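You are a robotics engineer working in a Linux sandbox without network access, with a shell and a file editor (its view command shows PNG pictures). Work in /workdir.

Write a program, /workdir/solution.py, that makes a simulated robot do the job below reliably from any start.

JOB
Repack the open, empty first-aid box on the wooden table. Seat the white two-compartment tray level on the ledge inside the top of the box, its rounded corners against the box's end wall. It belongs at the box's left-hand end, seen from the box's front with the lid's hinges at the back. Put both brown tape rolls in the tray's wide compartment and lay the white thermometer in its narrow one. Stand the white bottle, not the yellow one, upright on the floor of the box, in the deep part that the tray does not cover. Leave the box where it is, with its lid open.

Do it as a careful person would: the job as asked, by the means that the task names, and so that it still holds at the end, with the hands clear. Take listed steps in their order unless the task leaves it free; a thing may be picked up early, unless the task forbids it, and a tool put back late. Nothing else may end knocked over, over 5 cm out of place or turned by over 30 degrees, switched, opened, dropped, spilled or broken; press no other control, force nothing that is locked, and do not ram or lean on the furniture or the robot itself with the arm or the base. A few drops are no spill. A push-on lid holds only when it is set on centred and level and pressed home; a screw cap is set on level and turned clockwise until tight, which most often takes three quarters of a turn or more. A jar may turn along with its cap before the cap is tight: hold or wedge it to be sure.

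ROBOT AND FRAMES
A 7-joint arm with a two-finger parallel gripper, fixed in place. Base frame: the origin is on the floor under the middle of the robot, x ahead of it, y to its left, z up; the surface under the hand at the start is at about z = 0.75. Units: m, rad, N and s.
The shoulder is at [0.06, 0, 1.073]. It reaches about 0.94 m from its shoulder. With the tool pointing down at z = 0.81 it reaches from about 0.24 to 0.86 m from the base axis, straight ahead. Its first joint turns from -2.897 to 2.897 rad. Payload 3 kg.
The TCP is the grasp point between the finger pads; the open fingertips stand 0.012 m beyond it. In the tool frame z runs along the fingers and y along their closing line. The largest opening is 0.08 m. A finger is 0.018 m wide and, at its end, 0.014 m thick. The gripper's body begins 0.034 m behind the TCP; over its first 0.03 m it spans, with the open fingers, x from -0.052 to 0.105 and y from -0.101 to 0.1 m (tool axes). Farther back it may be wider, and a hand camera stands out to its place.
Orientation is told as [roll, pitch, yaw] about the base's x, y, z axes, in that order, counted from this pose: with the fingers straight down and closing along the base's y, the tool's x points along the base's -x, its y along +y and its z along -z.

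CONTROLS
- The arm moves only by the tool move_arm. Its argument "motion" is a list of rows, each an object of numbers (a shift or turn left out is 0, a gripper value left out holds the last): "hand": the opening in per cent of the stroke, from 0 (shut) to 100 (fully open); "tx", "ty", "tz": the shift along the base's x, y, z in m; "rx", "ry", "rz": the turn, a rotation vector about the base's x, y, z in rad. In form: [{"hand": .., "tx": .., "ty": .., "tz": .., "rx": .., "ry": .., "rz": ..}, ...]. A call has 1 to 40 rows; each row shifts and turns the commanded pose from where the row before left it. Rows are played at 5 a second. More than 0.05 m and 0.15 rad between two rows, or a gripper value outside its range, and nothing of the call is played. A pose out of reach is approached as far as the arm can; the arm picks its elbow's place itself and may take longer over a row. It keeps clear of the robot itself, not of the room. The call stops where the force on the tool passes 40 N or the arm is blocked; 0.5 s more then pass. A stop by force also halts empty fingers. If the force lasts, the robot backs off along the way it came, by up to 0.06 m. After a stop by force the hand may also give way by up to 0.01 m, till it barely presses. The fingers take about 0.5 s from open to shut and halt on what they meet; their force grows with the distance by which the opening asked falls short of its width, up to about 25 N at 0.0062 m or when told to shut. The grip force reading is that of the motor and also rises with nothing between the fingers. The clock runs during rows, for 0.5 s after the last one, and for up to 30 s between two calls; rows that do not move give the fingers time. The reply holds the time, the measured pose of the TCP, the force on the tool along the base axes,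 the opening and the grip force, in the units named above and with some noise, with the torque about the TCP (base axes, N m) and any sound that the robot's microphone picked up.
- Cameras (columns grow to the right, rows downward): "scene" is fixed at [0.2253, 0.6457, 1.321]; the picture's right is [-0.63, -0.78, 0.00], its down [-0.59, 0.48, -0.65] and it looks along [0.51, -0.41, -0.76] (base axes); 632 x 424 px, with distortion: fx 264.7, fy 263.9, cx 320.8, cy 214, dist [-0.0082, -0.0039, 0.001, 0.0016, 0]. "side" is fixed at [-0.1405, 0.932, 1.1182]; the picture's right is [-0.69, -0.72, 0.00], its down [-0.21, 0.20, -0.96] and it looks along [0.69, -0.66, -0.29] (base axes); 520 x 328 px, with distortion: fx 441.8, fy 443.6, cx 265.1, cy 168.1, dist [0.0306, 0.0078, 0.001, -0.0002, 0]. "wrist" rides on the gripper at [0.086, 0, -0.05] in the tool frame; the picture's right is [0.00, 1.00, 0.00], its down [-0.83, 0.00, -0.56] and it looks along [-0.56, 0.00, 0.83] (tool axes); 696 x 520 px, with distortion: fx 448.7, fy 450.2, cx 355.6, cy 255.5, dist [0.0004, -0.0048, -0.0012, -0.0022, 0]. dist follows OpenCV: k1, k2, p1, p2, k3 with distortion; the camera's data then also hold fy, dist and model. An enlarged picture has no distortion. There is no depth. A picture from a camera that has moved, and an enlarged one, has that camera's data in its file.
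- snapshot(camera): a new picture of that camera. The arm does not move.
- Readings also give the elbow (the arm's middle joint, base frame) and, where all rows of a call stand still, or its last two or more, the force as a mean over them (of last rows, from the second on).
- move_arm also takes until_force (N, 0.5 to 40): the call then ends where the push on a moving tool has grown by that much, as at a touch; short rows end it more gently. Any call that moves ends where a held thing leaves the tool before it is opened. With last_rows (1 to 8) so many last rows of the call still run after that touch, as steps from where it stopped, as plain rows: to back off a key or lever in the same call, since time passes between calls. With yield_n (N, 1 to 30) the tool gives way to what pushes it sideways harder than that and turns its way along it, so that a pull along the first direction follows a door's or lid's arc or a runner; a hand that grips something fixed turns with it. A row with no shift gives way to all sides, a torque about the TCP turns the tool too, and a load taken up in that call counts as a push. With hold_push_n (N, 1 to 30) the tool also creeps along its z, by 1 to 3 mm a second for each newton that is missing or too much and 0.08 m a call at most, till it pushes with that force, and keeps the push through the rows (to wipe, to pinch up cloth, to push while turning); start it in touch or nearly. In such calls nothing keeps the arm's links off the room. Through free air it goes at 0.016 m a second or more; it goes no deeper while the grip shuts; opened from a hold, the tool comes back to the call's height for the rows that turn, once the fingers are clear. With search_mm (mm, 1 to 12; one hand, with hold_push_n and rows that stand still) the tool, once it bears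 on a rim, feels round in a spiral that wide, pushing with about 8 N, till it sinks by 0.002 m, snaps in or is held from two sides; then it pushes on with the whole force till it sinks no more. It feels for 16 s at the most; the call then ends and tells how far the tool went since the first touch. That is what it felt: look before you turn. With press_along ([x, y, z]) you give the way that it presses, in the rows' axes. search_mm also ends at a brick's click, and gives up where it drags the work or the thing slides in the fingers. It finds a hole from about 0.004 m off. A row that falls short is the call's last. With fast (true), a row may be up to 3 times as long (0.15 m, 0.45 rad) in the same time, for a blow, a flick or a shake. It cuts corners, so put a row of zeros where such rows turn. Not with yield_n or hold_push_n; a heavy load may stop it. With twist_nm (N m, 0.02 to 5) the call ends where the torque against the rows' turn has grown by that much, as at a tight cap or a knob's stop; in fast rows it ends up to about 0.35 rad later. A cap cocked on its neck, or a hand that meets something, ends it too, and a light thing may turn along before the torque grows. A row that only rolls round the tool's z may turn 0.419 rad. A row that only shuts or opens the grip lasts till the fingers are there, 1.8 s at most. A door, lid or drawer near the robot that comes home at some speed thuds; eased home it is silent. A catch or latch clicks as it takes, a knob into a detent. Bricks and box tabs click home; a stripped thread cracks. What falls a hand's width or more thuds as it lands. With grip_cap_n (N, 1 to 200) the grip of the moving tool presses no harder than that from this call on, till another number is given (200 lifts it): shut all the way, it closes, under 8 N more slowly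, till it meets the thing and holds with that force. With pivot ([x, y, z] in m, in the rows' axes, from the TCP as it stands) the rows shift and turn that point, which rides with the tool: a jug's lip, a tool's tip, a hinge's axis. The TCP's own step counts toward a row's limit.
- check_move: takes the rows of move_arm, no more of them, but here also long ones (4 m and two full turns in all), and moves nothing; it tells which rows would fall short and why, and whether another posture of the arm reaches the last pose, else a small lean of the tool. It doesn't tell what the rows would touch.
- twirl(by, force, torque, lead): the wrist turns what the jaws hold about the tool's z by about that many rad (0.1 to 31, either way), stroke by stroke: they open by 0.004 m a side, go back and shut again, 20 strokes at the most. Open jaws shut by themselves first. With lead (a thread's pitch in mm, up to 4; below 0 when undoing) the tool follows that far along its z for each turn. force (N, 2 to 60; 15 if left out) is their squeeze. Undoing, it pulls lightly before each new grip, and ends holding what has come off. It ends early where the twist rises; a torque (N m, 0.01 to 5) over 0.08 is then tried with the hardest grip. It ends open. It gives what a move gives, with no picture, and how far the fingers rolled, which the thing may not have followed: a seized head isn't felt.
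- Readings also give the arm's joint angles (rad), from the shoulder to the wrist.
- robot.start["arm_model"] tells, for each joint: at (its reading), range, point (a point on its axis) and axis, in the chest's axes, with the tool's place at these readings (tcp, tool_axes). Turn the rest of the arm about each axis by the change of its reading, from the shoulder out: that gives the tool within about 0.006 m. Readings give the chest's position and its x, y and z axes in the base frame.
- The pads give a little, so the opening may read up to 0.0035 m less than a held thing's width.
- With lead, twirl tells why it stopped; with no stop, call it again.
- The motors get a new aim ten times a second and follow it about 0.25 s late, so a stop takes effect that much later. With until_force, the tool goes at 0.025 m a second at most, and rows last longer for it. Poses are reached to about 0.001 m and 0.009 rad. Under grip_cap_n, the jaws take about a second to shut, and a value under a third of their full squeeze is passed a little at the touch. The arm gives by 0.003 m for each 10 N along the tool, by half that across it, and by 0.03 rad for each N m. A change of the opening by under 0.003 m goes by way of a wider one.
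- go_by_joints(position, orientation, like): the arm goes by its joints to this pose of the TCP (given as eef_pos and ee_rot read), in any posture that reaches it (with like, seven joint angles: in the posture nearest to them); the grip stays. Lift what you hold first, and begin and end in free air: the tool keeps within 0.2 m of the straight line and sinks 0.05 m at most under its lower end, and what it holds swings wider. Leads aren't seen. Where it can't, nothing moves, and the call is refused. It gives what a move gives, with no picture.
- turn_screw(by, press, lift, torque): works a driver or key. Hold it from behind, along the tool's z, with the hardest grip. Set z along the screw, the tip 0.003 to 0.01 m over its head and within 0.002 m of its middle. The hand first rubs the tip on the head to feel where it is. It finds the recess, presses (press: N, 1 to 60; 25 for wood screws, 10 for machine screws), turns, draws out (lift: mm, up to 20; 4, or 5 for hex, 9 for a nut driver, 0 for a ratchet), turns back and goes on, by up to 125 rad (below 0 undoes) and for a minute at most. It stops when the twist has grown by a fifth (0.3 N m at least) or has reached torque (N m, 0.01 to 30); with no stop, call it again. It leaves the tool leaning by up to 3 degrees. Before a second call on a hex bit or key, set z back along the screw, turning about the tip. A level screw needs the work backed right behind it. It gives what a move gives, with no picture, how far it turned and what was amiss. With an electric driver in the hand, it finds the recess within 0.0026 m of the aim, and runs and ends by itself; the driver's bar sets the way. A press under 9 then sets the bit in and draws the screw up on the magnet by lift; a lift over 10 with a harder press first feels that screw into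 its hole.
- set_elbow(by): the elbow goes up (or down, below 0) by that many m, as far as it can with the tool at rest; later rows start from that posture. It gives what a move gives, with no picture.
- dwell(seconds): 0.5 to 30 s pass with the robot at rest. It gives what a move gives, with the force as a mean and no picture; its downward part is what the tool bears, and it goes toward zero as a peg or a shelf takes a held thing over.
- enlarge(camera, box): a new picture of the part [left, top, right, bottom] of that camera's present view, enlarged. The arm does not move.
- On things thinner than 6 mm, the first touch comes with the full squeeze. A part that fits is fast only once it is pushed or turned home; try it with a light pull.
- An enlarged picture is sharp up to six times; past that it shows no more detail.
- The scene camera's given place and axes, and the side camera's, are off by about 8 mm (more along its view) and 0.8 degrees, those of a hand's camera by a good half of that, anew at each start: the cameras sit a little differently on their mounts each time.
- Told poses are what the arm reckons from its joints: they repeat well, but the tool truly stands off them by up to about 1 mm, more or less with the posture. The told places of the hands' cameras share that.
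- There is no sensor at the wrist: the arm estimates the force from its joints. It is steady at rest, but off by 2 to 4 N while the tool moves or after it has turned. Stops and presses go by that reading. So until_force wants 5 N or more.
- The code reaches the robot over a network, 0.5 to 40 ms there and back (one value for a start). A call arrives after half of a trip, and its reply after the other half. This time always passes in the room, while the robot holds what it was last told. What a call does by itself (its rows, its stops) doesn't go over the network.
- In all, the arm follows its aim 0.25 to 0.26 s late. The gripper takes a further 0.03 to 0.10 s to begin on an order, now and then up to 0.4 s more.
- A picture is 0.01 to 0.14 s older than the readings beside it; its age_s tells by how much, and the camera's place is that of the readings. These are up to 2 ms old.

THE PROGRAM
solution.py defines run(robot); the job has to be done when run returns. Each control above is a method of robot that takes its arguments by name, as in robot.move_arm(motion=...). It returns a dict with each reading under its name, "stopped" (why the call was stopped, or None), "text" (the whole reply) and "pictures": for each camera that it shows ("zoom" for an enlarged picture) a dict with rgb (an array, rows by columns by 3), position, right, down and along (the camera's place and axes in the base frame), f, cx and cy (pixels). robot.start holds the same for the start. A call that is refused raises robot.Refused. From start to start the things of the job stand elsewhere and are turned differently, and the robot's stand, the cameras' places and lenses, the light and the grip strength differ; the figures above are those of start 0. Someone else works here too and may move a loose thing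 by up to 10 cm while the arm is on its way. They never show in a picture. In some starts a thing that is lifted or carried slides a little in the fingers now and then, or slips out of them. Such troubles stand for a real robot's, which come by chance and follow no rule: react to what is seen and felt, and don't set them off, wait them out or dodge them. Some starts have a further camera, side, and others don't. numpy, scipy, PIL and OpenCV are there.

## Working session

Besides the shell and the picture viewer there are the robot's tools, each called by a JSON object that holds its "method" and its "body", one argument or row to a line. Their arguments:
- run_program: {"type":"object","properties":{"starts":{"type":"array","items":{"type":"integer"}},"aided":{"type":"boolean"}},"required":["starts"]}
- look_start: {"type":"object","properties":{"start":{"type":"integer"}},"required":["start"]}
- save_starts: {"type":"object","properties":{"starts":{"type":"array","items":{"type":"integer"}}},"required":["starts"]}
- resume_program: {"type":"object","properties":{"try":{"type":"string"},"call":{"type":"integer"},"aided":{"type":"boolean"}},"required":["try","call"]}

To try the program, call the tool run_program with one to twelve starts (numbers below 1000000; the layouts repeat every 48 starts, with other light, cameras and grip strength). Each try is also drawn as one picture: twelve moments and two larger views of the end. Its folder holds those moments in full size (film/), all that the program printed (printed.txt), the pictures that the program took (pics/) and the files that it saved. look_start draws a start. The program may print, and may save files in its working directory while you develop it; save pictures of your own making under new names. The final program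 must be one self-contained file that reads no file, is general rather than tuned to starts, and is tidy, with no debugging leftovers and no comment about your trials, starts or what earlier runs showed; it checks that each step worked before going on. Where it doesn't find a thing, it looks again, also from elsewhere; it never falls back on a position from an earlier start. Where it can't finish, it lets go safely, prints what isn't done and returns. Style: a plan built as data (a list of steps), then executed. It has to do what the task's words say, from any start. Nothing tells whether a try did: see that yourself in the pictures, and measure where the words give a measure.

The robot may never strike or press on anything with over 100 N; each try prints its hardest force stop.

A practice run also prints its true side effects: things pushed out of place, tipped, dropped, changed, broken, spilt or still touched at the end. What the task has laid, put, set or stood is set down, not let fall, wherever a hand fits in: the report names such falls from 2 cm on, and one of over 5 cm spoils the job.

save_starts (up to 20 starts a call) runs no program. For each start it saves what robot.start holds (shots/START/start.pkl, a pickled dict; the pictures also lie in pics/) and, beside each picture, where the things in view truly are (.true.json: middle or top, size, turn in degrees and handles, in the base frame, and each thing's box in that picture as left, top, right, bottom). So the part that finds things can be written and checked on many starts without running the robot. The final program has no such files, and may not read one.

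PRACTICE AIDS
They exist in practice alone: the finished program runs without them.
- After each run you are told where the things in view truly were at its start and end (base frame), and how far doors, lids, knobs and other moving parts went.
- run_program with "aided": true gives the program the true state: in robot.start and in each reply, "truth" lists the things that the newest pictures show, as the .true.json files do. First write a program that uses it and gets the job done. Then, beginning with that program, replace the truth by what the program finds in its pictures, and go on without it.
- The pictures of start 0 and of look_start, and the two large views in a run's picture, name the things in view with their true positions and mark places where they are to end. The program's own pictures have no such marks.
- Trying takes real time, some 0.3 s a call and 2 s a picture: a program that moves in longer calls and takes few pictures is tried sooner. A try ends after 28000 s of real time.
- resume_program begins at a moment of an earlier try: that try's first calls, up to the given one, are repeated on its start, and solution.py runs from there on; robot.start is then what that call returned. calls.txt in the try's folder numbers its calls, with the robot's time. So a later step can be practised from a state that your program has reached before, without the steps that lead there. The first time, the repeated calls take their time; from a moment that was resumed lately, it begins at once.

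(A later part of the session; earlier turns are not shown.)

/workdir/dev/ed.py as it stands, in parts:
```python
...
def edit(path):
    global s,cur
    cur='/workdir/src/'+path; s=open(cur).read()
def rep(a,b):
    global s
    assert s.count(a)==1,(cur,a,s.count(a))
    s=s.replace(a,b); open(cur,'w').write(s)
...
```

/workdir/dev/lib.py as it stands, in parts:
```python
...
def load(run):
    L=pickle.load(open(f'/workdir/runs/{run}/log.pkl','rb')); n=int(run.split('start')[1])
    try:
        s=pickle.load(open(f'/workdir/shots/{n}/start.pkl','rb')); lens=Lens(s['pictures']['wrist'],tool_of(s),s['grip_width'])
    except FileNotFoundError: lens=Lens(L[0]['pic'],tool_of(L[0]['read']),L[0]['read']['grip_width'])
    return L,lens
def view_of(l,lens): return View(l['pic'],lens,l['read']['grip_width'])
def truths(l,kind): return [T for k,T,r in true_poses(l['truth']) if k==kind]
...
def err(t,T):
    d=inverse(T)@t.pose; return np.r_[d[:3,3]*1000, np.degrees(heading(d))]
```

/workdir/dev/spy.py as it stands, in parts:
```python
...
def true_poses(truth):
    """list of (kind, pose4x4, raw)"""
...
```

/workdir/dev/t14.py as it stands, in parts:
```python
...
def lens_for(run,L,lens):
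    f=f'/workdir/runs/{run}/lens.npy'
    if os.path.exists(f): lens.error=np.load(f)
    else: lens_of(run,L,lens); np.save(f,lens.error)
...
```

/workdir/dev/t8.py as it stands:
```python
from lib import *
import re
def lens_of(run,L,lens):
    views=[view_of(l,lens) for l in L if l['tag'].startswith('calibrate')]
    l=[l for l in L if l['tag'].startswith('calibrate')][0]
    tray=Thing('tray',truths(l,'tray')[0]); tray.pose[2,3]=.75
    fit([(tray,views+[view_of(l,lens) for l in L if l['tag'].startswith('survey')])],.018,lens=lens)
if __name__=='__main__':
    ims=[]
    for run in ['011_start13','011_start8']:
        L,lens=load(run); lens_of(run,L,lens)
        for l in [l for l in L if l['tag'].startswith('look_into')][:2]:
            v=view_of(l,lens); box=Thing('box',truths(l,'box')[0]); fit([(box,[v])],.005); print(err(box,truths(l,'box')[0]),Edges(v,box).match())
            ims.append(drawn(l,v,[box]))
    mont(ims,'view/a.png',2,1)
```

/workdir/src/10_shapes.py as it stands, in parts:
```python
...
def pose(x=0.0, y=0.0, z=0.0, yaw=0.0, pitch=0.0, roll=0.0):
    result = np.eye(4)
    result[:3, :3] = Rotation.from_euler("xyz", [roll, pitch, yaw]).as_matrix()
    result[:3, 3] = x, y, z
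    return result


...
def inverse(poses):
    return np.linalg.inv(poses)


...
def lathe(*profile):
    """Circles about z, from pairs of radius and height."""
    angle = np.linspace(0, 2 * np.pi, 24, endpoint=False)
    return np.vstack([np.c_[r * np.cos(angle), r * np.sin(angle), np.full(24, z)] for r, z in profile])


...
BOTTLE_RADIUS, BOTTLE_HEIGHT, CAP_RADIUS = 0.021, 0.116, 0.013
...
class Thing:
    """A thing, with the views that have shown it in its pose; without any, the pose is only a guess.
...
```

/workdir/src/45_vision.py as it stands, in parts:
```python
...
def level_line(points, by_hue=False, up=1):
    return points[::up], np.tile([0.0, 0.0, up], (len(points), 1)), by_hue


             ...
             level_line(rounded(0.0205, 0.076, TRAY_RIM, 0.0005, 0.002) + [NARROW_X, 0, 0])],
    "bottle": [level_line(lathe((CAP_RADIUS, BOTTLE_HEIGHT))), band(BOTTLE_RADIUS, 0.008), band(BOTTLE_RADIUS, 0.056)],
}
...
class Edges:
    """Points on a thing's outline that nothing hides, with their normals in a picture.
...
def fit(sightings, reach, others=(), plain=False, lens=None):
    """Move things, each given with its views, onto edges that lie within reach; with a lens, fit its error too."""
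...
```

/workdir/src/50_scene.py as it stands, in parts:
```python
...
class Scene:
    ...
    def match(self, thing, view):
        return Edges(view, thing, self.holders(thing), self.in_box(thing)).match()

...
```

```bash
cd /workdir && cat dev/t26.py; echo ------; cat dev/t14.py; echo ------; cat dev/lib.py; echo -----; cat dev/trace.py; echo -----; cat dev/chaos.py; cat dev/chaos.txt; cat dev/build.sh; cat dev/res.py; nproc
```

```text
from t14 import *
button=level_line(lathe((0.0036, 0.0115)) + [-0.0535, 0, 0], True); neck=level_line(np.array([[.052,.002,.0065],[.026,.003,.0075],[.026,-.003,.0075],[.052,-.002,.0065]]),True)
res={0:[],1:[]}; ims=[]
for d in sorted(sum((glob.glob(f'/workdir/runs/{a}*') for a in sys.argv[1:]),[])):
    run=d.split('/')[-1]
    if not os.path.exists(d+'/log.pkl'): continue
    L,lens=load(run); lens_for(run,L,lens)
    for i,l in list(enumerate(L))[::-1]:
        if not l['tag'].startswith('look_into_box'): continue
        tr=[(T,r) for k,T,r in true_poses(l['truth']) if k=='thermometer' and r['centre'][2]>.82 and r['centre'][2]<.825 and r['tilt']<5]
        if not tr: continue
        T=tr[0][0]; T[2,3]=.817; v=view_of(l,lens); H=[Thing(k,truths(l,k)[0]) for k in ('box','tray')]; H[1].pose[2,3]=.814; H[0].pose[2,3]=.75
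        for use in (0,1):
            LINES["thermometer"]=[button,neck][:use+1]; out=[]
            for dx in (-.01,-.005,0,.005,.01):
                t=Thing('thermometer',T@pose(dx,.001)); fit([(t,[v])],.006,H,True); out.append((err(t,T)[0],Edges(v,t,H,True).match()))
            res[use].append(out)
        if len(ims)<6: 
            im=drawn(l,v,[Thing('thermometer',T)],H,3,True); c=(v.project(T[None,:3,3])[0]*3).astype(int); ims.append(im[max(c[1]-380,0):c[1]+380,c[0]-100:c[0]+100])
        break
for use in (0,1):
    r=np.array(res[use]); print(use,len(r)); print(r[...,0].T); print((r[...,1].T*100).round().astype(int))
h=min(i.shape[0] for i in ims); cv2.imwrite('/workdir/view/a.png',np.hstack([i[:h] for i in ims]))
------
from lib import *
from t8 import lens_of
import os
def lens_for(run,L,lens):
    f=f'/workdir/runs/{run}/lens.npy'
    if os.path.exists(f): lens.error=np.load(f)
    else: lens_of(run,L,lens); np.save(f,lens.error)
if __name__=='__main__':
  kind=sys.argv[1]; rows=[]
  for f in sorted(sum((glob.glob(f'/workdir/runs/{a}*/log.pkl') for a in sys.argv[2:]),[])):
    run=f.split('/')[-2]; L,lens=load(run); lens_for(run,L,lens)
    for i,l in enumerate(L):
        if l['tag'].startswith(('held','take')): continue
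        v=view_of(l,lens); tr=[(T,r) for k,T,r in true_poses(l['truth']) if k==kind and r['tilt']<5 and T[2,3]<.7515]
        if not tr and i%4: continue
        found=find(v,kind); good=0; bad=max([s for s,t in found if not any(np.linalg.norm(t.middle-r['centre'])<.03 for k,T,r in true_poses(l['truth']) if k==kind)],default=0)
        if bad>.4: print('false',run,i,round(bad,2))
        for T,r in tr:
            t=Thing(kind,T); t.pose[2,3]=.75
            if v.at(v.free,v.project(t.points)).mean()<.98: continue
            good=max([s for s,x in found if apart(x.pose,T)<.012],default=0); fit([(t,[v])],.004)
            steep=np.degrees(np.arccos(unit(v.camera[:3,3]-t.middle)[2]))
            rows.append((run,i,round(steep),round(float(good),2),round(float(likeness(v,kind,t.pose[None])[0]),2),round(float(likeness(v,kind,t.pose[None],surroundings(kind,np.eye(4)))[0]),2),round(float(Edges(v,t).match()),2),round(float(Edges(v,t,plain=True).match()),2)))
  print(len(rows),np.percentile([r[3] for r in rows],[5,10,25,50,75])*100)
  for r in sorted(rows,key=lambda r:r[3])[:14]: print(*r)
------
import glob,sys,pickle,time
sys.path.append('/workdir/dev')
exec(''.join(open(f).read() for f in sorted(glob.glob('/workdir/src/[0-9]*.py'))))
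from spy import true_poses
from mont import mont
from show import bright
np.set_printoptions(suppress=True,precision=1,linewidth=200)
def tool_of(read):
    r=pose(*read['eef_pos'],*read['ee_rot'][::-1]); r[:3,:3]=r[:3,:3]@TOOL_DOWN; return r
def load(run):
    L=pickle.load(open(f'/workdir/runs/{run}/log.pkl','rb')); n=int(run.split('start')[1])
    try:
        s=pickle.load(open(f'/workdir/shots/{n}/start.pkl','rb')); lens=Lens(s['pictures']['wrist'],tool_of(s),s['grip_width'])
    except FileNotFoundError: lens=Lens(L[0]['pic'],tool_of(L[0]['read']),L[0]['read']['grip_width'])
    return L,lens
def view_of(l,lens): return View(l['pic'],lens,l['read']['grip_width'])
def truths(l,kind): return [T for k,T,r in true_poses(l['truth']) if k==kind]
def drawn(l,v,things,others=(),scale=1,plain=False):
    im=np.ascontiguousarray(bright(l['pic']['rgb']))
    im[~v.free]=im[~v.free]//2+np.array([60,0,0],np.uint8)
    if scale!=1: im=cv2.resize(im,None,fx=scale,fy=scale,interpolation=cv2.INTER_CUBIC)
    for t in things:
        e=Edges(v,t,others,plain); o,f=e.offsets(3); f=f>.008; u=(v.project(e.points)+.5)*scale-.5
        for a,good in zip(u,f&(abs(o)<1.5)): cv2.circle(im,(int(a[0]*16),int(a[1]*16)),16,(0,255,0) if good else (0,0,255),-1,cv2.LINE_AA,4)
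    return im
def err(t,T):
    d=inverse(T)@t.pose; return np.r_[d[:3,3]*1000, np.degrees(heading(d))]
-----


import sys, time, traceback, functools, pickle
sys.path.append('/workdir/dev')
from spy import Spy, true_poses
_run = run
np.set_printoptions(suppress=True, precision=1, linewidth=200)
SPY = None; DEPTH = [0]


def _err(thing):
    tr = [(T, r) for k, T, r in true_poses(SPY.truth) if k == thing.kind]
    if not tr: return 'no truth'
    T, r = min(tr, key=lambda e: apart(e[0], thing.pose))
    if thing.kind == 'box': d = (inverse(T) @ thing.pose)[:3, 3]
    else: d = T[:3, :3].T @ (thing.middle - r['centre'])
    return f"err {d * 1000}" + ('' if thing.kind in ROUND else f" yaw {np.degrees(wrapped(heading(thing.pose) - heading(T))):.1f}") + f" tilt {np.degrees(tilt(thing.pose)):.0f}/{r.get('tilt')}"


def _say(t): print(f"{SPY.calls:4d} {SPY.read['t']:5.0f}s p{len(SPY.log):<3d}" + ' ' * DEPTH[0] + t)


def _wrap(owner, name, after=None, tag=False):
    f = getattr(owner, name) if isinstance(owner, type) else globals()[name]

    def g(*a, **k):
        label = name + ' ' + ' '.join(x if isinstance(x, str) else x.kind for x in a if isinstance(x, (str, Thing)))
        if tag: SPY.tag = label; _say(label)
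        DEPTH[0] += 1
        try: r = f(*a, **k)
        finally: DEPTH[0] -= 1
        if after: _say(label + ': ' + after(r, *a))
        return r
    setattr(owner, name, g) if isinstance(owner, type) else globals().__setitem__(name, g)


for n in ('approach', 'take', 'set_down', 'let_go', 'put_back', 'make_room'): _wrap(None, n, tag=True)
for n in ('survey', 'search', 'look_into_box'): _wrap(Scene, n, tag=True)
_wrap(Scene, 'sight', lambda r, s, name, view, *a: f"{r} " + (f"match {s.match(s.things[name], view):.2f} n {len(s.things[name].views)} {_err(s.things[name])}" if r else ''))
_wrap(Scene, 'sight_askew', lambda r, s, name, views, *a: f"{r} " + (f"askew {s.things[name].askew} match {[round(float(s.match(s.things[name], v)), 2) for v in views]} {_err(s.things[name])}" if r else ''))
_wrap(None, 'way_out', lambda r, *a: str(r * 1000))
_wrap(Scene, 'calibrate', lambda r, s, tray, *a: f"{r} {_err(tray)} lens {s.lens.error[:3, 3] * 1000} {[round(float(Edges(v, tray).match()), 2) for v in tray.views]}", tag=True)
_wrap(Scene, 'candidates', lambda r, s, name: str([(round(float(a), 2), (t.middle[:2] * 100).round().astype(int).tolist()) for a, t in r]))
_wrap(Arm, 'feel_down', lambda r, a, *x: f"left {r * 1000:.1f} w {a.width * 1000:.1f}")
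_wrap(None, 'best_move', lambda m, *a: 'None' if m is None else f"grip {m.grip[:3, 3] * 1000} z {m.grip[:3, 2]} goal {m.goal[:3, 3] * 100}")
_lib = Scene.look_into_box


def _look_into_box(s):
    _lib(s); t = seen_in(s, 'tray', 'box')
    if t is not None and s.in_box(s.things['tray']): _say(f"  seat off {(t.pose[:3, 3] - [SEAT_X, 0, BOX_LEDGE]) * 1000} yaw {np.degrees(heading(t.pose)):.1f}")


Scene.look_into_box = _look_into_box
_unm = check_unmoved


def check_unmoved(scene, thing, least):
    snap = scene.snap
    def spy():
        view = snap(); seen = scene.refit(thing, view, .005)
        _say(f"  unmoved? match {scene.match(seen, view):.2f}/{least:.2f} shift {apart(seen.pose, thing.pose) * 1000:.1f} n {len(Edges(view, thing).points)} {_err(thing)}")
        return view
    scene.snap = spy
    try: return _unm(scene, thing, least)
    finally: del scene.snap


def run(robot):
    global SPY
    SPY = robot = Spy(robot)
    out = sys.stdout; sys.stdout = open('notes.txt', 'w', buffering=1)
    try: _run(robot)
    except Exception: traceback.print_exc(file=sys.stdout)
    print('cpu', round(time.process_time()), 'rss', __import__('resource').getrusage(0).ru_maxrss // 1024)
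    robot.save(); sys.stdout.close(); sys.stdout = out
    print(open('notes.txt').read().split('\n')[-3][:200])
-----


# dev only: lets a held thing go, or loosens the grip, somewhere on its way
CHAOS = eval(open('/workdir/dev/chaos.txt').read())
PACKING[:] = [PACKING[k] for k in CHAOS['steps']]
_rng = np.random.default_rng(int(time.time() * 1000) % 100000 + __import__('os').getpid())
_left = dict(CHAOS['events']); _armed = {}
_take, _play = take, Arm.play


def take(scene, thing, move, match):
    _armed.clear()
    if thing.kind in _left and _left[thing.kind][0] == 'swing':
        angle = rad(_rng.uniform(*_left.pop(thing.kind)[1:])); _say(f'CHAOS swing {np.degrees(angle):.0f}')
        view = scene.snap; planned = move.start @ move.grip; x = move.grip[0, 3]
        _take(scene, thing, move, match); arm = scene.arm
        pinch = pose(*carry(move.start, np.array([[x, 0, 0.006]]))[0], heading(move.start))
        leaned = pinch @ pose(pitch=-angle) @ inverse(pinch) @ planned
        arm.go(shifted(planned, z=.001), row_shift=.02); arm.grip(.03, 3); arm.go(shifted(leaned, z=.003)); arm.grip(0, 3); arm.go(shifted(leaned, z=.12))
        return
    if thing.kind in _left:
        mode, low, high = _left.pop(thing.kind)
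        _armed.update(mode=mode, start=(move.start @ move.grip)[:3, 3], goal=(move.goal @ move.grip)[:3, 3], share=_rng.uniform(low, high))
    _take(scene, thing, move, match)


def _chaos_play(arm, rows, **options):
    if _armed and arm.opening == 0:
        places = np.array(arm.reading['eef_pos']) + np.cumsum([[r.get(k, 0) for k in ('tx', 'ty', 'tz')] for r in rows], 0)
        whole = np.linalg.norm((_armed['goal'] - _armed['start'])[:2])
        due = (places[:, 2] > _armed['start'][2] + 0.06) & (np.linalg.norm((places - _armed['goal'])[:, :2], axis=1) <= whole * (1 - _armed['share']) + 0.006)
        if due.any():
            k, mode = int(due.argmax()) + 1, _armed['mode']; _armed.clear()
            _say(f'CHAOS {mode} at {places[k - 1] * 100}')
            if mode == 'drop':
                tail = [dict(r) for r in rows[k:k + 2]] or [{}]
                tail[0]['hand'] = (arm.width + 0.004) / STROKE * 100
                _play(arm, (rows[:k] + tail)[-40:] if k < 38 else tail); _play(arm, [{'hand': 0}] * 2); arm.aim = arm.pose
                arm.reading['stopped'] = 'the held thing left the tool'
                return False
            if not _play(arm, rows[:k]): return False
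            _play(arm, [{'hand': 0}] * 3, grip_cap_n=CHAOS.get('cap', 1)); _play(arm, [{'hand': 0}] * 2, grip_cap_n=200)
            return _play(arm, rows[k:], **options) if rows[k:] else True
    return _play(arm, rows, **options)


Arm.play = _chaos_play
dict(steps=[0,3], events={'thermometer': ('swing', 20, 40)})
#!/bin/bash
# build.sh [extra files]: solution.py from src/*.py
cd /workdir; cat src/[0-9]*.py "$@" > solution.py; python3 -c "import ast;ast.parse(open('solution.py').read())" && wc -l solution.py
import sys,glob,re
for f in sorted(glob.glob(f'/workdir/runs/{sys.argv[1]}_start*/notes.txt'),key=lambda f:int(re.search(r'start(\d+)',f)[1])):
    L=open(f).read().split('\n'); print('==',f.split('/')[-2],L[-2])
    for i,l in enumerate(L):
        show=l.startswith(('Setback','Not done','Traceback')) or 'make_room' in l or 'False' in l or 'Error' in l
        m=re.search(r'sight .*match ([\d.]+) n \d+ err \[(.*?)\]',l)
        if m and (float(m[1])<.6 or max(abs(float(x)) for x in m[2].split())>4): show=True
        m=re.search(r'calibrate tray: True err \[(.*?)\]',l)
        if m and max(abs(float(x)) for x in m[1].split())>2: show=True
        m=re.search(r'left ([\d.-]+)',l)
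        if m and float(m[1])>8: show=True
        if 'stopped=' in l and 'as much as was asked' not in l and 'stopped=None' not in l and 'held thing' not in l: show=True
        if show: print(f'  {i:3d}',re.sub(r' +',' ',l.replace('; the commanded pose is now the measured one','').replace('the arm was held up ',''))[:150])
2
```

```bash
cd /workdir/dev && python3 - <<'PYEOF'
import ed
ed.edit('45_vision.py') if False else None
print(open('ed.py').read())
PYEOF
```

```text
s=cur=None
def edit(path):
    global s,cur
    cur='/workdir/src/'+path; s=open(cur).read()
def rep(a,b):
    global s
    assert s.count(a)==1,(cur,a,s.count(a))
    s=s.replace(a,b); open(cur,'w').write(s)
def between(a,b,new):
    global s
    i=s.index(a); j=len(s) if b is None else s.index(b,i)
    s=s[:i]+new+s[j:]; open(cur,'w').write(s)
```

```bash
cd /workdir/dev && python3 t14.py thermometer 023 > /tmp/before.txt 2>&1; python3 - <<'PYEOF'
import ed
ed.edit('45_vision.py')
ed.rep('''    "bottle": [level_line(lathe((CAP_RADIUS, BOTTLE_HEIGHT))), band''','''    "thermometer": [level_line(lathe((0.0036, 0.0115)) + [-0.0535, 0, 0], True),
                    level_line(np.array([(0.052, 0.002, 0.0065), (0.026, 0.003, 0.0075),
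                                         (0.026, -0.003, 0.0075), (0.052, -0.002, 0.0065)]), True)],
    "bottle": [level_line(lathe((CAP_RADIUS, BOTTLE_HEIGHT))), band''')
PYEOF
python3 t14.py thermometer 023 > /tmp/after.txt 2>&1; cat /tmp/before.txt; cat /tmp/after.txt
```

```text
false 023_start27 8 0.44
56 [74.5 81.5 87.  90.5 94. ]
023_start51 6 57 0.44 0.88 0.69 0.64 0.62
023_start51 9 64 0.45 0.76 0.56 0.72 0.73
023_start29 6 59 0.67 0.95 0.79 0.85 0.88
023_start29 11 61 0.77 0.97 0.85 0.91 0.95
023_start28 5 58 0.81 0.94 0.89 0.92 0.88
023_start29 0 51 0.81 0.97 0.86 0.93 0.94
023_start33 14 49 0.82 1.0 0.87 0.94 0.96
023_start29 1 50 0.83 1.0 0.9 0.91 0.94
023_start28 2 45 0.84 0.92 0.91 0.92 0.92
023_start31 1 49 0.85 0.93 0.9 0.94 0.94
023_start31 6 58 0.85 0.85 0.91 0.94 0.94
023_start32 5 58 0.85 0.91 0.9 0.94 0.85
023_start34 9 60 0.87 0.96 0.98 0.89 0.93
023_start35 15 55 0.87 0.99 0.92 0.94 0.94
false 023_start27 8 0.42
false 023_start35 4 0.4
false 023_start8 5 0.4
56 [70.2 78.  83.  87.5 91. ]
023_start51 6 57 0.44 0.88 0.69 0.64 0.64
023_start51 9 64 0.49 0.76 0.57 0.75 0.68
023_start29 6 59 0.65 0.91 0.77 0.83 0.86
023_start29 11 61 0.72 1.0 0.87 0.83 0.87
023_start28 5 58 0.76 0.94 0.89 0.86 0.88
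023_start29 0 51 0.78 0.97 0.87 0.9 0.91
023_start33 14 49 0.78 1.0 0.87 0.9 0.91
023_start29 1 50 0.8 1.0 0.9 0.89 0.91
023_start31 6 58 0.8 0.85 0.91 0.88 0.9
023_start33 24 35 0.8 0.89 0.9 0.89 0.9
023_start35 15 55 0.81 0.96 0.91 0.89 0.89
023_start31 1 49 0.82 0.93 0.9 0.91 0.93
023_start32 5 58 0.82 0.91 0.92 0.89 0.88
023_start27 6 59 0.83 0.91 0.94 0.88 0.9
```

```bash
cd /workdir/dev && cat > t27.py <<'PYEOF'
from t14 import *
res=[]
for d in sorted(sum((glob.glob(f'/workdir/runs/{a}*') for a in sys.argv[1:]),[])):
    run=d.split('/')[-1]
    if not os.path.exists(d+'/log.pkl'): continue
    L,lens=load(run); lens_for(run,L,lens)
    for i,l in list(enumerate(L))[::-1]:
        if not l['tag'].startswith('look_into_box'): continue
        tr=[(T,r) for k,T,r in true_poses(l['truth']) if k=='thermometer' and r['centre'][2]>.82 and r['centre'][2]<.825 and r['tilt']<5]
        if not tr: continue
        T=tr[0][0]; T[2,3]=.817; v=view_of(l,lens); H=[Thing(k,truths(l,k)[0]) for k in ('box','tray')]; H[1].pose[2,3]=.814; H[0].pose[2,3]=.75
        out=[]
        for dx in (-.014,-.009,0,.009,.014):
            c=[]
            for s in (0,-.008,.008):
                t=Thing('thermometer',T@pose(dx+s,.002,0,.02)); fit([(t,[v])],.006,H,True); c.append((Edges(v,t,H,True).match(),err(t,T)[0]))
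            out.append(max(c))
        res.append(out); print(run, (inverse(H[1].pose)@T)[:3,3]*1000, [f'{a:.2f}/{b:.1f}' for a,b in out])
        break
PYEOF
python3 t27.py 016 023
```

```text
016_start10 [40.  0.  3.] ['0.82/0.4', '0.82/0.8', '0.82/0.8', '0.84/0.5', '0.83/0.5']
016_start11 [39.   0.3  3. ] ['0.91/-3.4', '0.88/0.1', '0.88/0.1', '0.87/0.3', '0.87/0.3']
016_start14 [40.  0.  3.] ['0.88/-5.0', '0.89/-4.8', '0.88/-0.7', '0.88/-0.7', '0.88/-0.7']
016_start16 [38.9  0.7  3. ] ['0.91/-0.8', '0.91/-0.8', '0.92/-0.8', '0.92/-0.8', '0.92/-0.8']
016_start17 [41.   0.3  3. ] ['0.88/-3.7', '0.88/-3.7', '0.88/0.1', '0.88/0.1', '0.88/0.1']
016_start19 [41.   0.3  3. ] ['0.79/0.3', '0.78/0.2', '0.78/0.3', '0.79/4.8', '0.78/0.3']
016_start51 [40.  -0.7  3. ] ['0.86/-3.1', '0.81/-4.0', '0.82/0.5', '0.80/0.4', '0.81/0.4']
016_start6 [40.  4.  3.] ['0.81/-1.9', '0.80/1.6', '0.80/1.6', '0.79/1.6', '0.79/1.6']
016_start7 [40.  -0.7  3. ] ['0.90/1.0', '0.94/1.1', '0.90/1.0', '0.91/1.1', '0.89/1.1']
016_start9 [40.  -0.7  3. ] ['0.77/-7.9', '0.93/0.7', '0.93/0.7', '0.93/0.7', '0.93/0.7']
023_start26 [40.2 -4.2  3. ] ['0.74/-5.9', '0.76/-0.5', '0.76/-0.5', '0.76/-0.5', '0.76/-0.5']
023_start27 [40.  -1.7  3. ] ['0.86/0.2', '0.86/0.2', '0.87/0.2', '0.85/0.2', '0.86/0.2']
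023_start28 [42.   0.3  3. ] ['0.88/-4.7', '0.92/1.6', '0.92/1.6', '0.92/1.6', '0.92/1.6']
023_start29 [40.   0.3  3. ] ['0.69/-9.3', '0.86/0.4', '0.86/0.4', '0.86/0.4', '0.75/3.7']
023_start31 [40.  -0.7  3. ] ['0.70/-8.6', '0.90/-0.3', '0.90/-0.3', '0.90/-0.3', '0.73/7.7']
023_start32 [39.  1.  3.] ['0.90/-2.7', '0.91/-3.0', '0.88/-0.1', '0.88/-0.1', '0.88/-0.1']
023_start33 [41.  -0.7  3. ] ['0.87/-4.8', '0.83/0.6', '0.83/0.7', '0.83/0.7', '0.83/0.7']
023_start34 [40.  3.  3.] ['0.86/-3.2', '0.86/-3.2', '0.82/0.2', '0.82/0.2', '0.82/0.2']
023_start35 [41.  -1.7  3. ] ['0.84/0.2', '0.85/0.2', '0.85/0.3', '0.85/0.2', '0.85/0.2']
023_start51 [40.  -1.7  3. ] ['0.92/-0.3', '0.92/-0.5', '0.92/-0.4', '0.93/-0.2', '0.92/-0.3']
023_start8 [39.9  3.7  3. ] ['0.86/-2.6', '0.86/-2.6', '0.82/1.4', '0.82/1.4', '0.82/1.4']
```

```bash
cd /workdir && dev/build.sh dev/trace.py dev/chaos.py && cat dev/chaos.txt
```

```text
1849 solution.py
dict(steps=[0,3], events={'thermometer': ('swing', 20, 40)})
```

{"method": "run_program", "body": {
  "starts": [1,2,5,13,15,22],
  "aided": true
}}

```text
start 1: the program ran to its end; ended at 252 s after 175 calls; force stops 0; side effects: none; picture: runs/025_start1/film.png
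truly, at the start (base frame, m): lift-out tray middle [0.523, 0.245, 0.766], turned -44.0 degrees; first-aid box ledge top [0.777, 0.294, 0.814], turned -89.0 degrees; plaster tape roll middle [0.499, 0.427, 0.762], turned 34.0 degrees; wide tray well top [0.509, 0.259, 0.753], turned -44.0 degrees; plaster tape roll middle [0.36, 0.623, 0.762], turned -75.0 degrees; digital thermometer middle [0.312, 0.412, 0.755], turned -79.0 degrees; narrow tray well top [0.552, 0.217, 0.753], turned -44.0 degrees; alcohol bottle middle [0.231, 0.319, 0.806], turned 126.0 degrees; bottle cap middle [0.231, 0.319, 0.857], turned 126.0 degrees; long wrapped bandage middle [0.516, 0.084, 0.762]; paper scrap middle [0.578, -0.033, 0.754], its own corners [[0.557, -0.039, 0.75], [0.589, -0.052, 0.75], [0.593, -0.03, 0.755], [0.568, -0.014, 0.75]], 100% lying open; torn foil wrapper middle [0.612, 0.031, 0.753], its own corners [[0.592, 0.102, 0.75], [0.531, 0.041, 0.762], [0.636, -0.049, 0.77], [0.684, 0.022, 0.759]], 100% lying open; torn paper sleeve middle [0.641, 0.064, 0.754], its own corners [[0.612, 0.088, 0.754], [0.63, 0.032, 0.759], [0.674, 0.042, 0.765], [0.654, 0.098, 0.76]], 100% lying open
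truly, at the end (base frame, m): lift-out tray middle [0.776, 0.292, 0.831], turned -91.0 degrees; first-aid box ledge top [0.777, 0.296, 0.814], turned -90.0 degrees; plaster tape roll middle [0.499, 0.427, 0.762], turned 34.0 degrees; wide tray well top [0.777, 0.312, 0.817], turned -91.0 degrees; plaster tape roll middle [0.36, 0.623, 0.762], turned -75.0 degrees; digital thermometer middle [0.773, 0.254, 0.824], turned -179.0 degrees; narrow tray well top [0.776, 0.252, 0.817], turned -91.0 degrees; alcohol bottle middle [0.231, 0.319, 0.806], turned 126.0 degrees; long wrapped bandage middle [0.516, 0.084, 0.762]; bottle cap middle [0.231, 0.319, 0.857], turned 126.0 degrees; torn foil wrapper middle [0.612, 0.031, 0.753], its own corners [[0.592, 0.102, 0.75], [0.531, 0.041, 0.762], [0.636, -0.049, 0.77], [0.684, 0.022, 0.759]], 100% lying open; torn paper sleeve middle [0.641, 0.064, 0.754], its own corners [[0.612, 0.088, 0.754], [0.63, 0.032, 0.759], [0.674, 0.042, 0.765], [0.654, 0.098, 0.76]], 100% lying open; paper scrap middle [0.578, -0.033, 0.754], its own corners [[0.557, -0.039, 0.75], [0.589, -0.052, 0.75], [0.593, -0.03, 0.755], [0.568, -0.014, 0.75]], 100% lying open; bottle cap middle [0.76, -0.043, 0.839], turned -58.0 degrees; clear case lid middle [0.56, -0.148, 0.778], turned to -0.0 degrees (shut 0.0, open 95.0); short wrapped bandage middle [0.671, -0.055, 0.763]
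truly, parts that move: thermometer button slides from 0 (shut) to 1 (open) mm: -0 at the start, -0 to -0 on the way, -0 at the end; clear case lid turns from 0 (shut) to 95 (open) degrees: -0 at the start, -0 to -0 on the way, -0 at the end; red latch turns from 0 (shut) to 70 (open) degrees: 70.7 at the start, 70.7 to 70.7 on the way, 70.7 at the end; first-aid box lid turns from 0 (shut) to 90 (open) degrees: 107.7 at the start, 107.7 to 108.3 on the way, 108.3 at the end; red carry handle turns from 0 (shut) to 90 (open) degrees: 0.3 at the start, 0.3 to 0.3 on the way, 0.3 at the end
The box is packed.

start 2: the program ran to its end; ended at 704 s after 467 calls; force stops 2, the hardest at 40 N; side effects: aid box was pushed out of place; aid box lid was changed; aid box latch was changed; digital thermometer was let fall 2 cm into its place; picture: runs/025_start2/film.png
truly, at the start (base frame, m): lift-out tray middle [0.574, 0.249, 0.766], turned 58.0 degrees; first-aid box ledge top [0.777, 0.294, 0.814], turned -89.0 degrees; plaster tape roll middle [0.531, 0.438, 0.762], turned -147.0 degrees; wide tray well top [0.563, 0.232, 0.753], turned 58.0 degrees; plaster tape roll middle [0.301, 0.602, 0.762], turned -2.0 degrees; digital thermometer middle [0.385, 0.531, 0.755], turned 99.0 degrees; narrow tray well top [0.595, 0.283, 0.753], turned 58.0 degrees; alcohol bottle middle [0.307, 0.484, 0.806], turned 114.0 degrees; first-aid box well top [0.779, 0.183, 0.753], turned -89.0 degrees; bottle cap middle [0.76, -0.043, 0.839], turned -58.0 degrees; clear case lid middle [0.56, -0.148, 0.778], turned to -0.0 degrees (shut 0.0, open 95.0); carton flap middle [0.649, -0.12, 0.771], turned to -0.0 degrees (shut 0.0, open 88.0); paper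 scrap middle [0.578, -0.033, 0.754], its own corners [[0.557, -0.039, 0.75], [0.589, -0.052, 0.75], [0.593, -0.03, 0.755], [0.568, -0.014, 0.75]], 100% lying open; iodine swab sachet middle [0.57, -0.131, 0.758]; alcohol swab sachet middle [0.575, -0.125, 0.756]; clear plastic case middle [0.559, -0.148, 0.761], turned -118.0 degrees
truly, at the end (base frame, m): lift-out tray middle [0.74, 0.288, 0.831], turned -119.0 degrees; first-aid box ledge top [0.743, 0.291, 0.814], turned -119.0 degrees; plaster tape roll middle [0.531, 0.438, 0.762], turned -147.0 degrees; plaster tape roll middle [0.301, 0.602, 0.762], turned -2.0 degrees; digital thermometer middle [0.375, 0.536, 0.755], turned 105.0 degrees; alcohol bottle middle [0.243, 0.451, 0.806], turned 162.0 degrees; first-aid box well top [0.689, 0.194, 0.753], turned -119.0 degrees; bottle cap middle [0.243, 0.451, 0.857], turned 162.0 degrees; thermometer button middle [0.389, 0.485, 0.762], slid to -0.0 (shut 0.0, open 0.001); red latch middle [0.615, 0.299, 0.867], turned to 88.4 degrees (shut 0.0, open 70.0)
truly, parts that move: clear case lid turns from 0 (shut) to 95 (open) degrees: -0 at the start, -0 to -0 on the way, -0 at the end; carton flap turns from 0 (shut) to 88 (open) degrees: -0 at the start, -0 to -0 on the way, -0 at the end; red latch turns from 0 (shut) to 70 (open) degrees: 70.7 at the start, 69.6 to 90.2 on the way, 88.4 at the end; first-aid box lid turns from 0 (shut) to 90 (open) degrees: 107.7 at the start, -0 to 107.9 on the way, -0 at the end; red carry handle turns from 0 (shut) to 90 (open) degrees: 0.3 at the start, -0 to 0.3 on the way, -0 at the end; thermometer button slides from 0 (shut) to 1 (open) mm: -0 at the start, -0 to -0 on the way, -0 at the end
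Not done: lay the thermometer in the narrow compartment.

start 5: the program ran to its end; ended at 1210 s after 664 calls; force stops 0; side effects: aid box was pushed out of place; gauze long was pushed out of place; gauze short was pushed out of place; aid box lid was changed; aid box latch was changed; thermometer was dropped, not set down; picture: runs/025_start5/film.png
truly, at the start (base frame, m): lift-out tray middle [0.515, 0.394, 0.766], turned -172.0 degrees; first-aid box ledge top [0.777, 0.294, 0.814], turned -89.0 degrees; plaster tape roll middle [0.472, 0.626, 0.762], turned 17.0 degrees; wide tray well top [0.535, 0.397, 0.753], turned -172.0 degrees; plaster tape roll middle [0.444, 0.169, 0.762], turned 16.0 degrees; digital thermometer middle [0.341, 0.362, 0.755], turned -118.0 degrees; narrow tray well top [0.475, 0.389, 0.753], turned -172.0 degrees; alcohol bottle middle [0.251, 0.4, 0.806], turned -43.0 degrees; clear case lid middle [0.56, -0.148, 0.778], turned to -0.0 degrees (shut 0.0, open 95.0); iodine swab sachet middle [0.57, -0.131, 0.758]; clear plastic case middle [0.559, -0.148, 0.761], turned -118.0 degrees; alcohol swab sachet middle [0.546, -0.173, 0.756]; paper scrap middle [0.578, -0.033, 0.754], its own corners [[0.557, -0.039, 0.75], [0.589, -0.052, 0.75], [0.593, -0.03, 0.755], [0.568, -0.014, 0.75]], 100% lying open; alcohol swab sachet middle [0.575, -0.125, 0.756]; long wrapped bandage middle [0.516, 0.084, 0.762]; cough syrup carton middle [0.615, -0.184, 0.771], turned -28.0 degrees
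truly, at the end (base frame, m): lift-out tray middle [0.671, 0.419, 0.831], turned -50.0 degrees; first-aid box ledge top [0.668, 0.423, 0.814], turned -50.0 degrees; plaster tape roll middle [0.472, 0.626, 0.762], turned 17.0 degrees; wide tray well top [0.659, 0.434, 0.817], turned -50.0 degrees; plaster tape roll middle [0.444, 0.169, 0.762], turned 16.0 degrees; digital thermometer middle [0.702, 0.226, 0.755], turned -166.0 degrees; narrow tray well top [0.697, 0.388, 0.817], turned -50.0 degrees; alcohol bottle middle [0.251, 0.4, 0.806], turned -43.0 degrees; first-aid box well top [0.74, 0.338, 0.753], turned -50.0 degrees; clear case lid middle [0.56, -0.148, 0.778], turned to -0.0 degrees (shut 0.0, open 95.0); alcohol swab sachet middle [0.546, -0.173, 0.756]; clear plastic case middle [0.559, -0.148, 0.761], turned -118.0 degrees; iodine swab sachet middle [0.57, -0.131, 0.758]; alcohol swab sachet middle [0.575, -0.125, 0.756]; cough syrup carton middle [0.615, -0.184, 0.771], turned -28.0 degrees; carton flap middle [0.649, -0.12, 0.771], turned to -0.0 degrees (shut 0.0, open 88.0)
truly, parts that move: clear case lid turns from 0 (shut) to 95 (open) degrees: -0 at the start, -0 to -0 on the way, -0 at the end; thermometer button slides from 0 (shut) to 1 (open) mm: -0 at the start, -0 to -0 on the way, -0 at the end; red latch turns from 0 (shut) to 70 (open) degrees: 70.7 at the start, 68.7 to 94.3 on the way, 93.4 at the end; first-aid box lid turns from 0 (shut) to 90 (open) degrees: 107.7 at the start, -0 to 109 on the way, -0 at the end; red carry handle turns from 0 (shut) to 90 (open) degrees: 0.3 at the start, -0 to 0.3 on the way, -0 at the end; carton flap turns from 0 (shut) to 88 (open) degrees: -0 at the start, -0 to -0 on the way, -0 at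 the end
Not done: seat the tray at the box's left end; lay the thermometer in the narrow compartment.

start 13: the program ran to its end; ended at 228 s after 122 calls; force stops 0; side effects: none; picture: runs/025_start13/film.png
truly, at the start (base frame, m): lift-out tray middle [0.57, 0.359, 0.766], turned -160.0 degrees; first-aid box ledge top [0.695, 0.545, 0.814], turned -44.0 degrees; plaster tape roll middle [0.185, 0.584, 0.762], turned -74.0 degrees; wide tray well top [0.589, 0.366, 0.753], turned -160.0 degrees; plaster tape roll middle [0.385, 0.354, 0.762], turned -1.0 degrees; digital thermometer middle [0.161, 0.475, 0.755], turned 102.0 degrees; narrow tray well top [0.532, 0.346, 0.753], turned -160.0 degrees; alcohol bottle middle [0.434, 0.048, 0.806], turned -107.0 degrees; long gauze roll middle [0.515, 0.572, 0.763]; short gauze roll middle [0.572, 0.562, 0.764]; bottle cap middle [0.434, 0.048, 0.857], turned -107.0 degrees
truly, at the end (base frame, m): lift-out tray middle [0.695, 0.546, 0.831], turned -44.0 degrees; first-aid box ledge top [0.694, 0.547, 0.814], turned -45.0 degrees; plaster tape roll middle [0.185, 0.584, 0.762], turned -74.0 degrees; wide tray well top [0.681, 0.56, 0.817], turned -44.0 degrees; plaster tape roll middle [0.385, 0.354, 0.762], turned -1.0 degrees; digital thermometer middle [0.718, 0.513, 0.823], turned -135.0 degrees; narrow tray well top [0.724, 0.518, 0.817], turned -44.0 degrees; alcohol bottle middle [0.434, 0.048, 0.806], turned -107.0 degrees; bottle cap middle [0.434, 0.048, 0.857], turned -107.0 degrees; long wrapped bandage middle [0.659, 0.213, 0.762]
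truly, parts that move: thermometer button slides from 0 (shut) to 1 (open) mm: -0 at the start, -0 to -0 on the way, -0 at the end; red latch turns from 0 (shut) to 70 (open) degrees: 70.7 at the start, 70.7 to 70.7 on the way, 70.7 at the end; first-aid box lid turns from 0 (shut) to 90 (open) degrees: 107.7 at the start, 107.7 to 108.3 on the way, 108.3 at the end; red carry handle turns from 0 (shut) to 90 (open) degrees: 0.3 at the start, 0.3 to 0.3 on the way, 0.3 at the end
The box is packed.

start 15: the program ran to its end; ended at 243 s after 166 calls; force stops 0; side effects: none; picture: runs/025_start15/film.png
truly, at the start (base frame, m): lift-out tray middle [0.48, 0.205, 0.766], turned -75.0 degrees; first-aid box ledge top [0.777, 0.244, 0.814], turned -89.0 degrees; plaster tape roll middle [0.577, 0.447, 0.762], turned 155.0 degrees; wide tray well top [0.475, 0.224, 0.753], turned -75.0 degrees; plaster tape roll middle [0.261, 0.336, 0.762], turned 19.0 degrees; digital thermometer middle [0.426, 0.466, 0.755], turned 159.0 degrees; narrow tray well top [0.49, 0.166, 0.753], turned -75.0 degrees; alcohol bottle middle [0.25, 0.205, 0.806], turned -77.0 degrees; bottle cap middle [0.25, 0.205, 0.857], turned -77.0 degrees; long wrapped bandage middle [0.516, 0.034, 0.762]; torn foil wrapper middle [0.612, -0.019, 0.753], its own corners [[0.592, 0.052, 0.75], [0.531, -0.009, 0.762], [0.636, -0.099, 0.77], [0.684, -0.028, 0.759]], 100% lying open
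truly, at the end (base frame, m): lift-out tray middle [0.776, 0.243, 0.831], turned -89.0 degrees; first-aid box ledge top [0.776, 0.245, 0.814], turned -89.0 degrees; plaster tape roll middle [0.577, 0.447, 0.762], turned 155.0 degrees; wide tray well top [0.776, 0.263, 0.817], turned -89.0 degrees; plaster tape roll middle [0.261, 0.336, 0.762], turned 19.0 degrees; digital thermometer middle [0.771, 0.203, 0.824], turned -179.0 degrees; narrow tray well top [0.776, 0.203, 0.817], turned -89.0 degrees; alcohol bottle middle [0.25, 0.205, 0.806], turned -77.0 degrees; bottle cap middle [0.25, 0.205, 0.857], turned -77.0 degrees; long wrapped bandage middle [0.516, 0.034, 0.762]; torn foil wrapper middle [0.612, -0.019, 0.753], its own corners [[0.592, 0.052, 0.75], [0.531, -0.009, 0.762], [0.636, -0.099, 0.77], [0.684, -0.028, 0.759]], 100% lying open; torn paper sleeve middle [0.641, 0.014, 0.754], its own corners [[0.612, 0.038, 0.754], [0.63, -0.018, 0.759], [0.674, -0.008, 0.765], [0.654, 0.048, 0.76]], 100% lying open; paper scrap middle [0.578, -0.083, 0.754], its own corners [[0.557, -0.089, 0.75], [0.589, -0.102, 0.75], [0.593, -0.08, 0.755], [0.568, -0.064, 0.75]], 100% lying open; bottle cap middle [0.76, -0.093, 0.839], turned -58.0 degrees; paper scrap middle [0.737, 0.054, 0.753], its own corners [[0.738, 0.077, 0.751], [0.717, 0.049, 0.751], [0.735, 0.032, 0.753], [0.754, 0.059, 0.75]], 100% lying open; first-aid box middle [0.779, 0.19, 0.802], turned -89.0 degrees
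truly, parts that move: clear case lid turns from 0 (shut) to 95 (open) degrees: -0 at the start, -0 to -0 on the way, -0 at the end; red latch turns from 0 (shut) to 70 (open) degrees: 70.7 at the start, 70.7 to 70.7 on the way, 70.7 at the end; first-aid box lid turns from 0 (shut) to 90 (open) degrees: 107.7 at the start, 107.7 to 108.4 on the way, 108.4 at the end; red carry handle turns from 0 (shut) to 90 (open) degrees: 0.3 at the start, 0.3 to 0.3 on the way, 0.3 at the end; thermometer button slides from 0 (shut) to 1 (open) mm: -0 at the start, -0 to -0 on the way, -0 at the end
The box is packed.

start 22: the program ran to its end; ended at 276 s after 187 calls; force stops 0; side effects: none; picture: runs/025_start22/film.png
truly, at the start (base frame, m): lift-out tray middle [0.585, 0.213, 0.766], turned -21.0 degrees; first-aid box ledge top [0.777, 0.244, 0.814], turned -89.0 degrees; plaster tape roll middle [0.516, 0.546, 0.762], turned -37.0 degrees; wide tray well top [0.566, 0.22, 0.753], turned -21.0 degrees; plaster tape roll middle [0.408, 0.543, 0.762], turned 3.0 degrees; digital thermometer middle [0.274, 0.351, 0.755], turned 125.0 degrees; narrow tray well top [0.622, 0.199, 0.753], turned -21.0 degrees; alcohol bottle middle [0.312, 0.464, 0.806], turned 43.0 degrees; bottle cap middle [0.312, 0.464, 0.857], turned 43.0 degrees; long gauze roll middle [0.668, 0.39, 0.763]; short gauze roll middle [0.702, 0.343, 0.764]
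truly, at the end (base frame, m): lift-out tray middle [0.777, 0.244, 0.831], turned -89.0 degrees; first-aid box ledge top [0.777, 0.246, 0.814], turned -90.0 degrees; plaster tape roll middle [0.516, 0.546, 0.762], turned -37.0 degrees; wide tray well top [0.777, 0.264, 0.817], turned -89.0 degrees; plaster tape roll middle [0.408, 0.543, 0.762], turned 3.0 degrees; digital thermometer middle [0.769, 0.203, 0.823], turned -179.0 degrees; narrow tray well top [0.777, 0.204, 0.817], turned -89.0 degrees; alcohol bottle middle [0.312, 0.464, 0.806], turned 43.0 degrees; long wrapped bandage middle [0.516, 0.034, 0.762]; torn foil wrapper middle [0.612, -0.019, 0.753], its own corners [[0.592, 0.052, 0.75], [0.531, -0.009, 0.762], [0.636, -0.099, 0.77], [0.684, -0.028, 0.759]], 100% lying open; torn paper sleeve middle [0.641, 0.014, 0.754], its own corners [[0.612, 0.038, 0.754], [0.63, -0.018, 0.759], [0.674, -0.008, 0.765], [0.654, 0.048, 0.76]], 100% lying open; paper scrap middle [0.578, -0.083, 0.754], its own corners [[0.557, -0.089, 0.75], [0.589, -0.102, 0.75], [0.593, -0.08, 0.755], [0.568, -0.064, 0.75]], 100% lying open; bottle cap middle [0.76, -0.093, 0.839], turned -58.0 degrees; paper scrap middle [0.737, 0.054, 0.753], its own corners [[0.738, 0.077, 0.751], [0.717, 0.049, 0.751], [0.735, 0.032, 0.753], [0.754, 0.059, 0.75]], 100% lying open; first-aid box middle [0.779, 0.19, 0.802], turned -90.0 degrees; short wrapped bandage middle [0.671, -0.105, 0.763]
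truly, parts that move: thermometer button slides from 0 (shut) to 1 (open) mm: -0 at the start, -0 to -0 on the way, -0 at the end; clear case lid turns from 0 (shut) to 95 (open) degrees: -0 at the start, -0 to -0 on the way, -0 at the end; red latch turns from 0 (shut) to 70 (open) degrees: 70.7 at the start, 70.7 to 70.7 on the way, 70.7 at the end; first-aid box lid turns from 0 (shut) to 90 (open) degrees: 107.7 at the start, 107.7 to 108.5 on the way, 108.5 at the end; red carry handle turns from 0 (shut) to 90 (open) degrees: 0.3 at the start, 0.3 to 0.3 on the way, 0.3 at the end
The box is packed.
```

```bash
cd /workdir && python3 dev/res.py 025 | cut -c1-170 | head -90
```

```text
== 025_start1 cpu 30 rss 211
   55 Setback: the thermometer has shifted in the fingers.
   72 Setback: (stopped in row 9: the held thing left the tool).
   89 Setback: (stopped in row 11: the held thing left the tool).
  105 Setback: (stopped in row 5: the held thing left the tool).
== 025_start2 cpu 38 rss 282
   44  70 130s p17 make_room thermometer
   80 Setback: the thermometer has shifted in the fingers.
   96  148 236s p30 feel_down : left 51.2 w 18.7
  100 Setback: the thermometer met something on its way down.
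  116  179 281s p35 feel_down : left 49.1 w 19.0
  120 Setback: the thermometer met something on its way down.
  134  [call 210 t=325.3] stopped=stopped in row 4: the force on the tool passed its limit at 40 N (the readings are from after the stop) force=[-1.2, -1.5,
  136  212 327s p40 feel_down : left 43.2 w 19.0
  140 Setback: the thermometer met something on its way down.
  154  [call 242 t=369.7] stopped=stopped in row 4: the force on the tool passed its limit at 40 N (the readings are from after the stop) force=[-0.5, 0.8, 
  156  244 372s p45 feel_down : left 43.3 w 19.0
  160 Setback: the thermometer met something on its way down.
  176  277 417s p50 feel_down : left 43.1 w 19.0
  180 Setback: the thermometer met something on its way down.
  197  308 462s p55 feel_down : left 44.1 w 19.0
  201 Setback: the thermometer met something on its way down.
  217  339 507s p60 feel_down : left 42.9 w 19.0
  221 Setback: the thermometer met something on its way down.
  237  370 554s p65 feel_down : left 43.0 w 19.0
  241 Setback: the thermometer met something on its way down.
  258  399 597s p70 feel_down : left 43.2 w 19.0
  262 Setback: the thermometer met something on its way down.
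  278  430 641s p75 feel_down : left 42.9 w 18.7
  282 Setback: the thermometer met something on its way down.
  298  460 684s p80 feel_down : left 42.8 w 19.0
  302 Setback: the thermometer met something on its way down.
  304 Not done: lay the thermometer in the narrow compartment.
== 025_start5 cpu 265 rss 465
   32 Setback: the tray has moved.
   34  57 111s p16 sight_askew tray tray: True askew False match [0.98, 0.97] err [-0.4 -0.4 0.5] yaw -0.3 tilt 0/0
   69 Setback: the thermometer has shifted in the fingers.
   85  141 242s p30 feel_down : left 29.7 w 18.9
   89 Setback: the thermometer met something on its way down.
  106  172 286s p35 feel_down : left 23.7 w 18.9
  110 Setback: the thermometer met something on its way down.
  126  201 329s p40 feel_down : left 22.4 w 18.9
  130 Setback: the thermometer met something on its way down.
  147  232 374s p45 feel_down : left 19.6 w 18.9
  151 Setback: the thermometer met something on its way down.
  169  268 424s p51 sight box box: True match 0.55 n 1 err [321.2 76.6 0. ] yaw -39.9 tilt 0/None
  170  268 424s p51 sight tray tray: False 
  171  268 424s p51 sight thermometer thermometer: False 
  173  274 433s p53 sight_askew tray tray: False 
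  178  297 472s p60 sight_askew tray tray: False 
  179 Setback: the tray does not show.
  181  303 491s p62 sight_askew tray tray: False 
  188  328 532s p69 sight_askew tray tray: False 
  189 Setback: the tray does not show.
  191  334 551s p71 sight_askew tray tray: False 
  198  359 593s p78 sight_askew tray tray: False 
  199 Setback: the tray does not show.
  201  365 611s p80 sight_askew tray tray: False 
  207  389 650s p87 sight_askew tray tray: False 
  208 Setback: the tray does not show.
  210  395 670s p89 sight_askew tray tray: False 
  218  421 713s p96 sight_askew tray tray: False 
  219 Setback: the tray does not show.
  221  427 732s p98 sight_askew tray tray: False 
  229  453 775s p105 sight_askew tray tray: False 
  230 Setback: the tray does not show.
  232  459 794s p107 sight_askew tray tray: False 
  239  484 837s p114 sight_askew tray tray: False 
  240 Setback: the tray does not show.
  242  490 857s p116 sight_askew tray tray: False 
  248  514 896s p123 sight_askew tray tray: False 
  249 Setback: the tray does not show.
  251  520 915s p125 sight_askew tray tray: False 
  259  546 959s p132 sight_askew tray tray: False 
  260 Setback: the tray does not show.
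  262  552 979s p134 sight_askew tray tray: False 
  268  576 1022s p141 sight_askew tray tray: False 
  269 Setback: the tray does not show.
  271  582 1043s p143 sight_askew tray tray: False 
  278 Setback: the tray does not show.
  280  607 1090s p150 sight_askew tray tray: False 
  288  633 1136s p157 sight_askew tray tray: False 
  289 Setback: the tray does not show.
  291  639 1155s p159 sight_askew tray tray: False 
  297  663 1197s p166 sight_askew tray tray: False 
  298 Setback: the tray does not show.
  299 Not done: seat the tray at the box's left end; lay the thermometer in the narrow compartment.
== 025_start13 cpu 24 rss 219
   56 Setback: the thermometer has shifted in the fingers.
   75  121 224s p26 sight thermometer thermometer: True match 0.69 n 1 err [-5.6 0.4 -0.5] yaw 0.4 tilt 0/0
```

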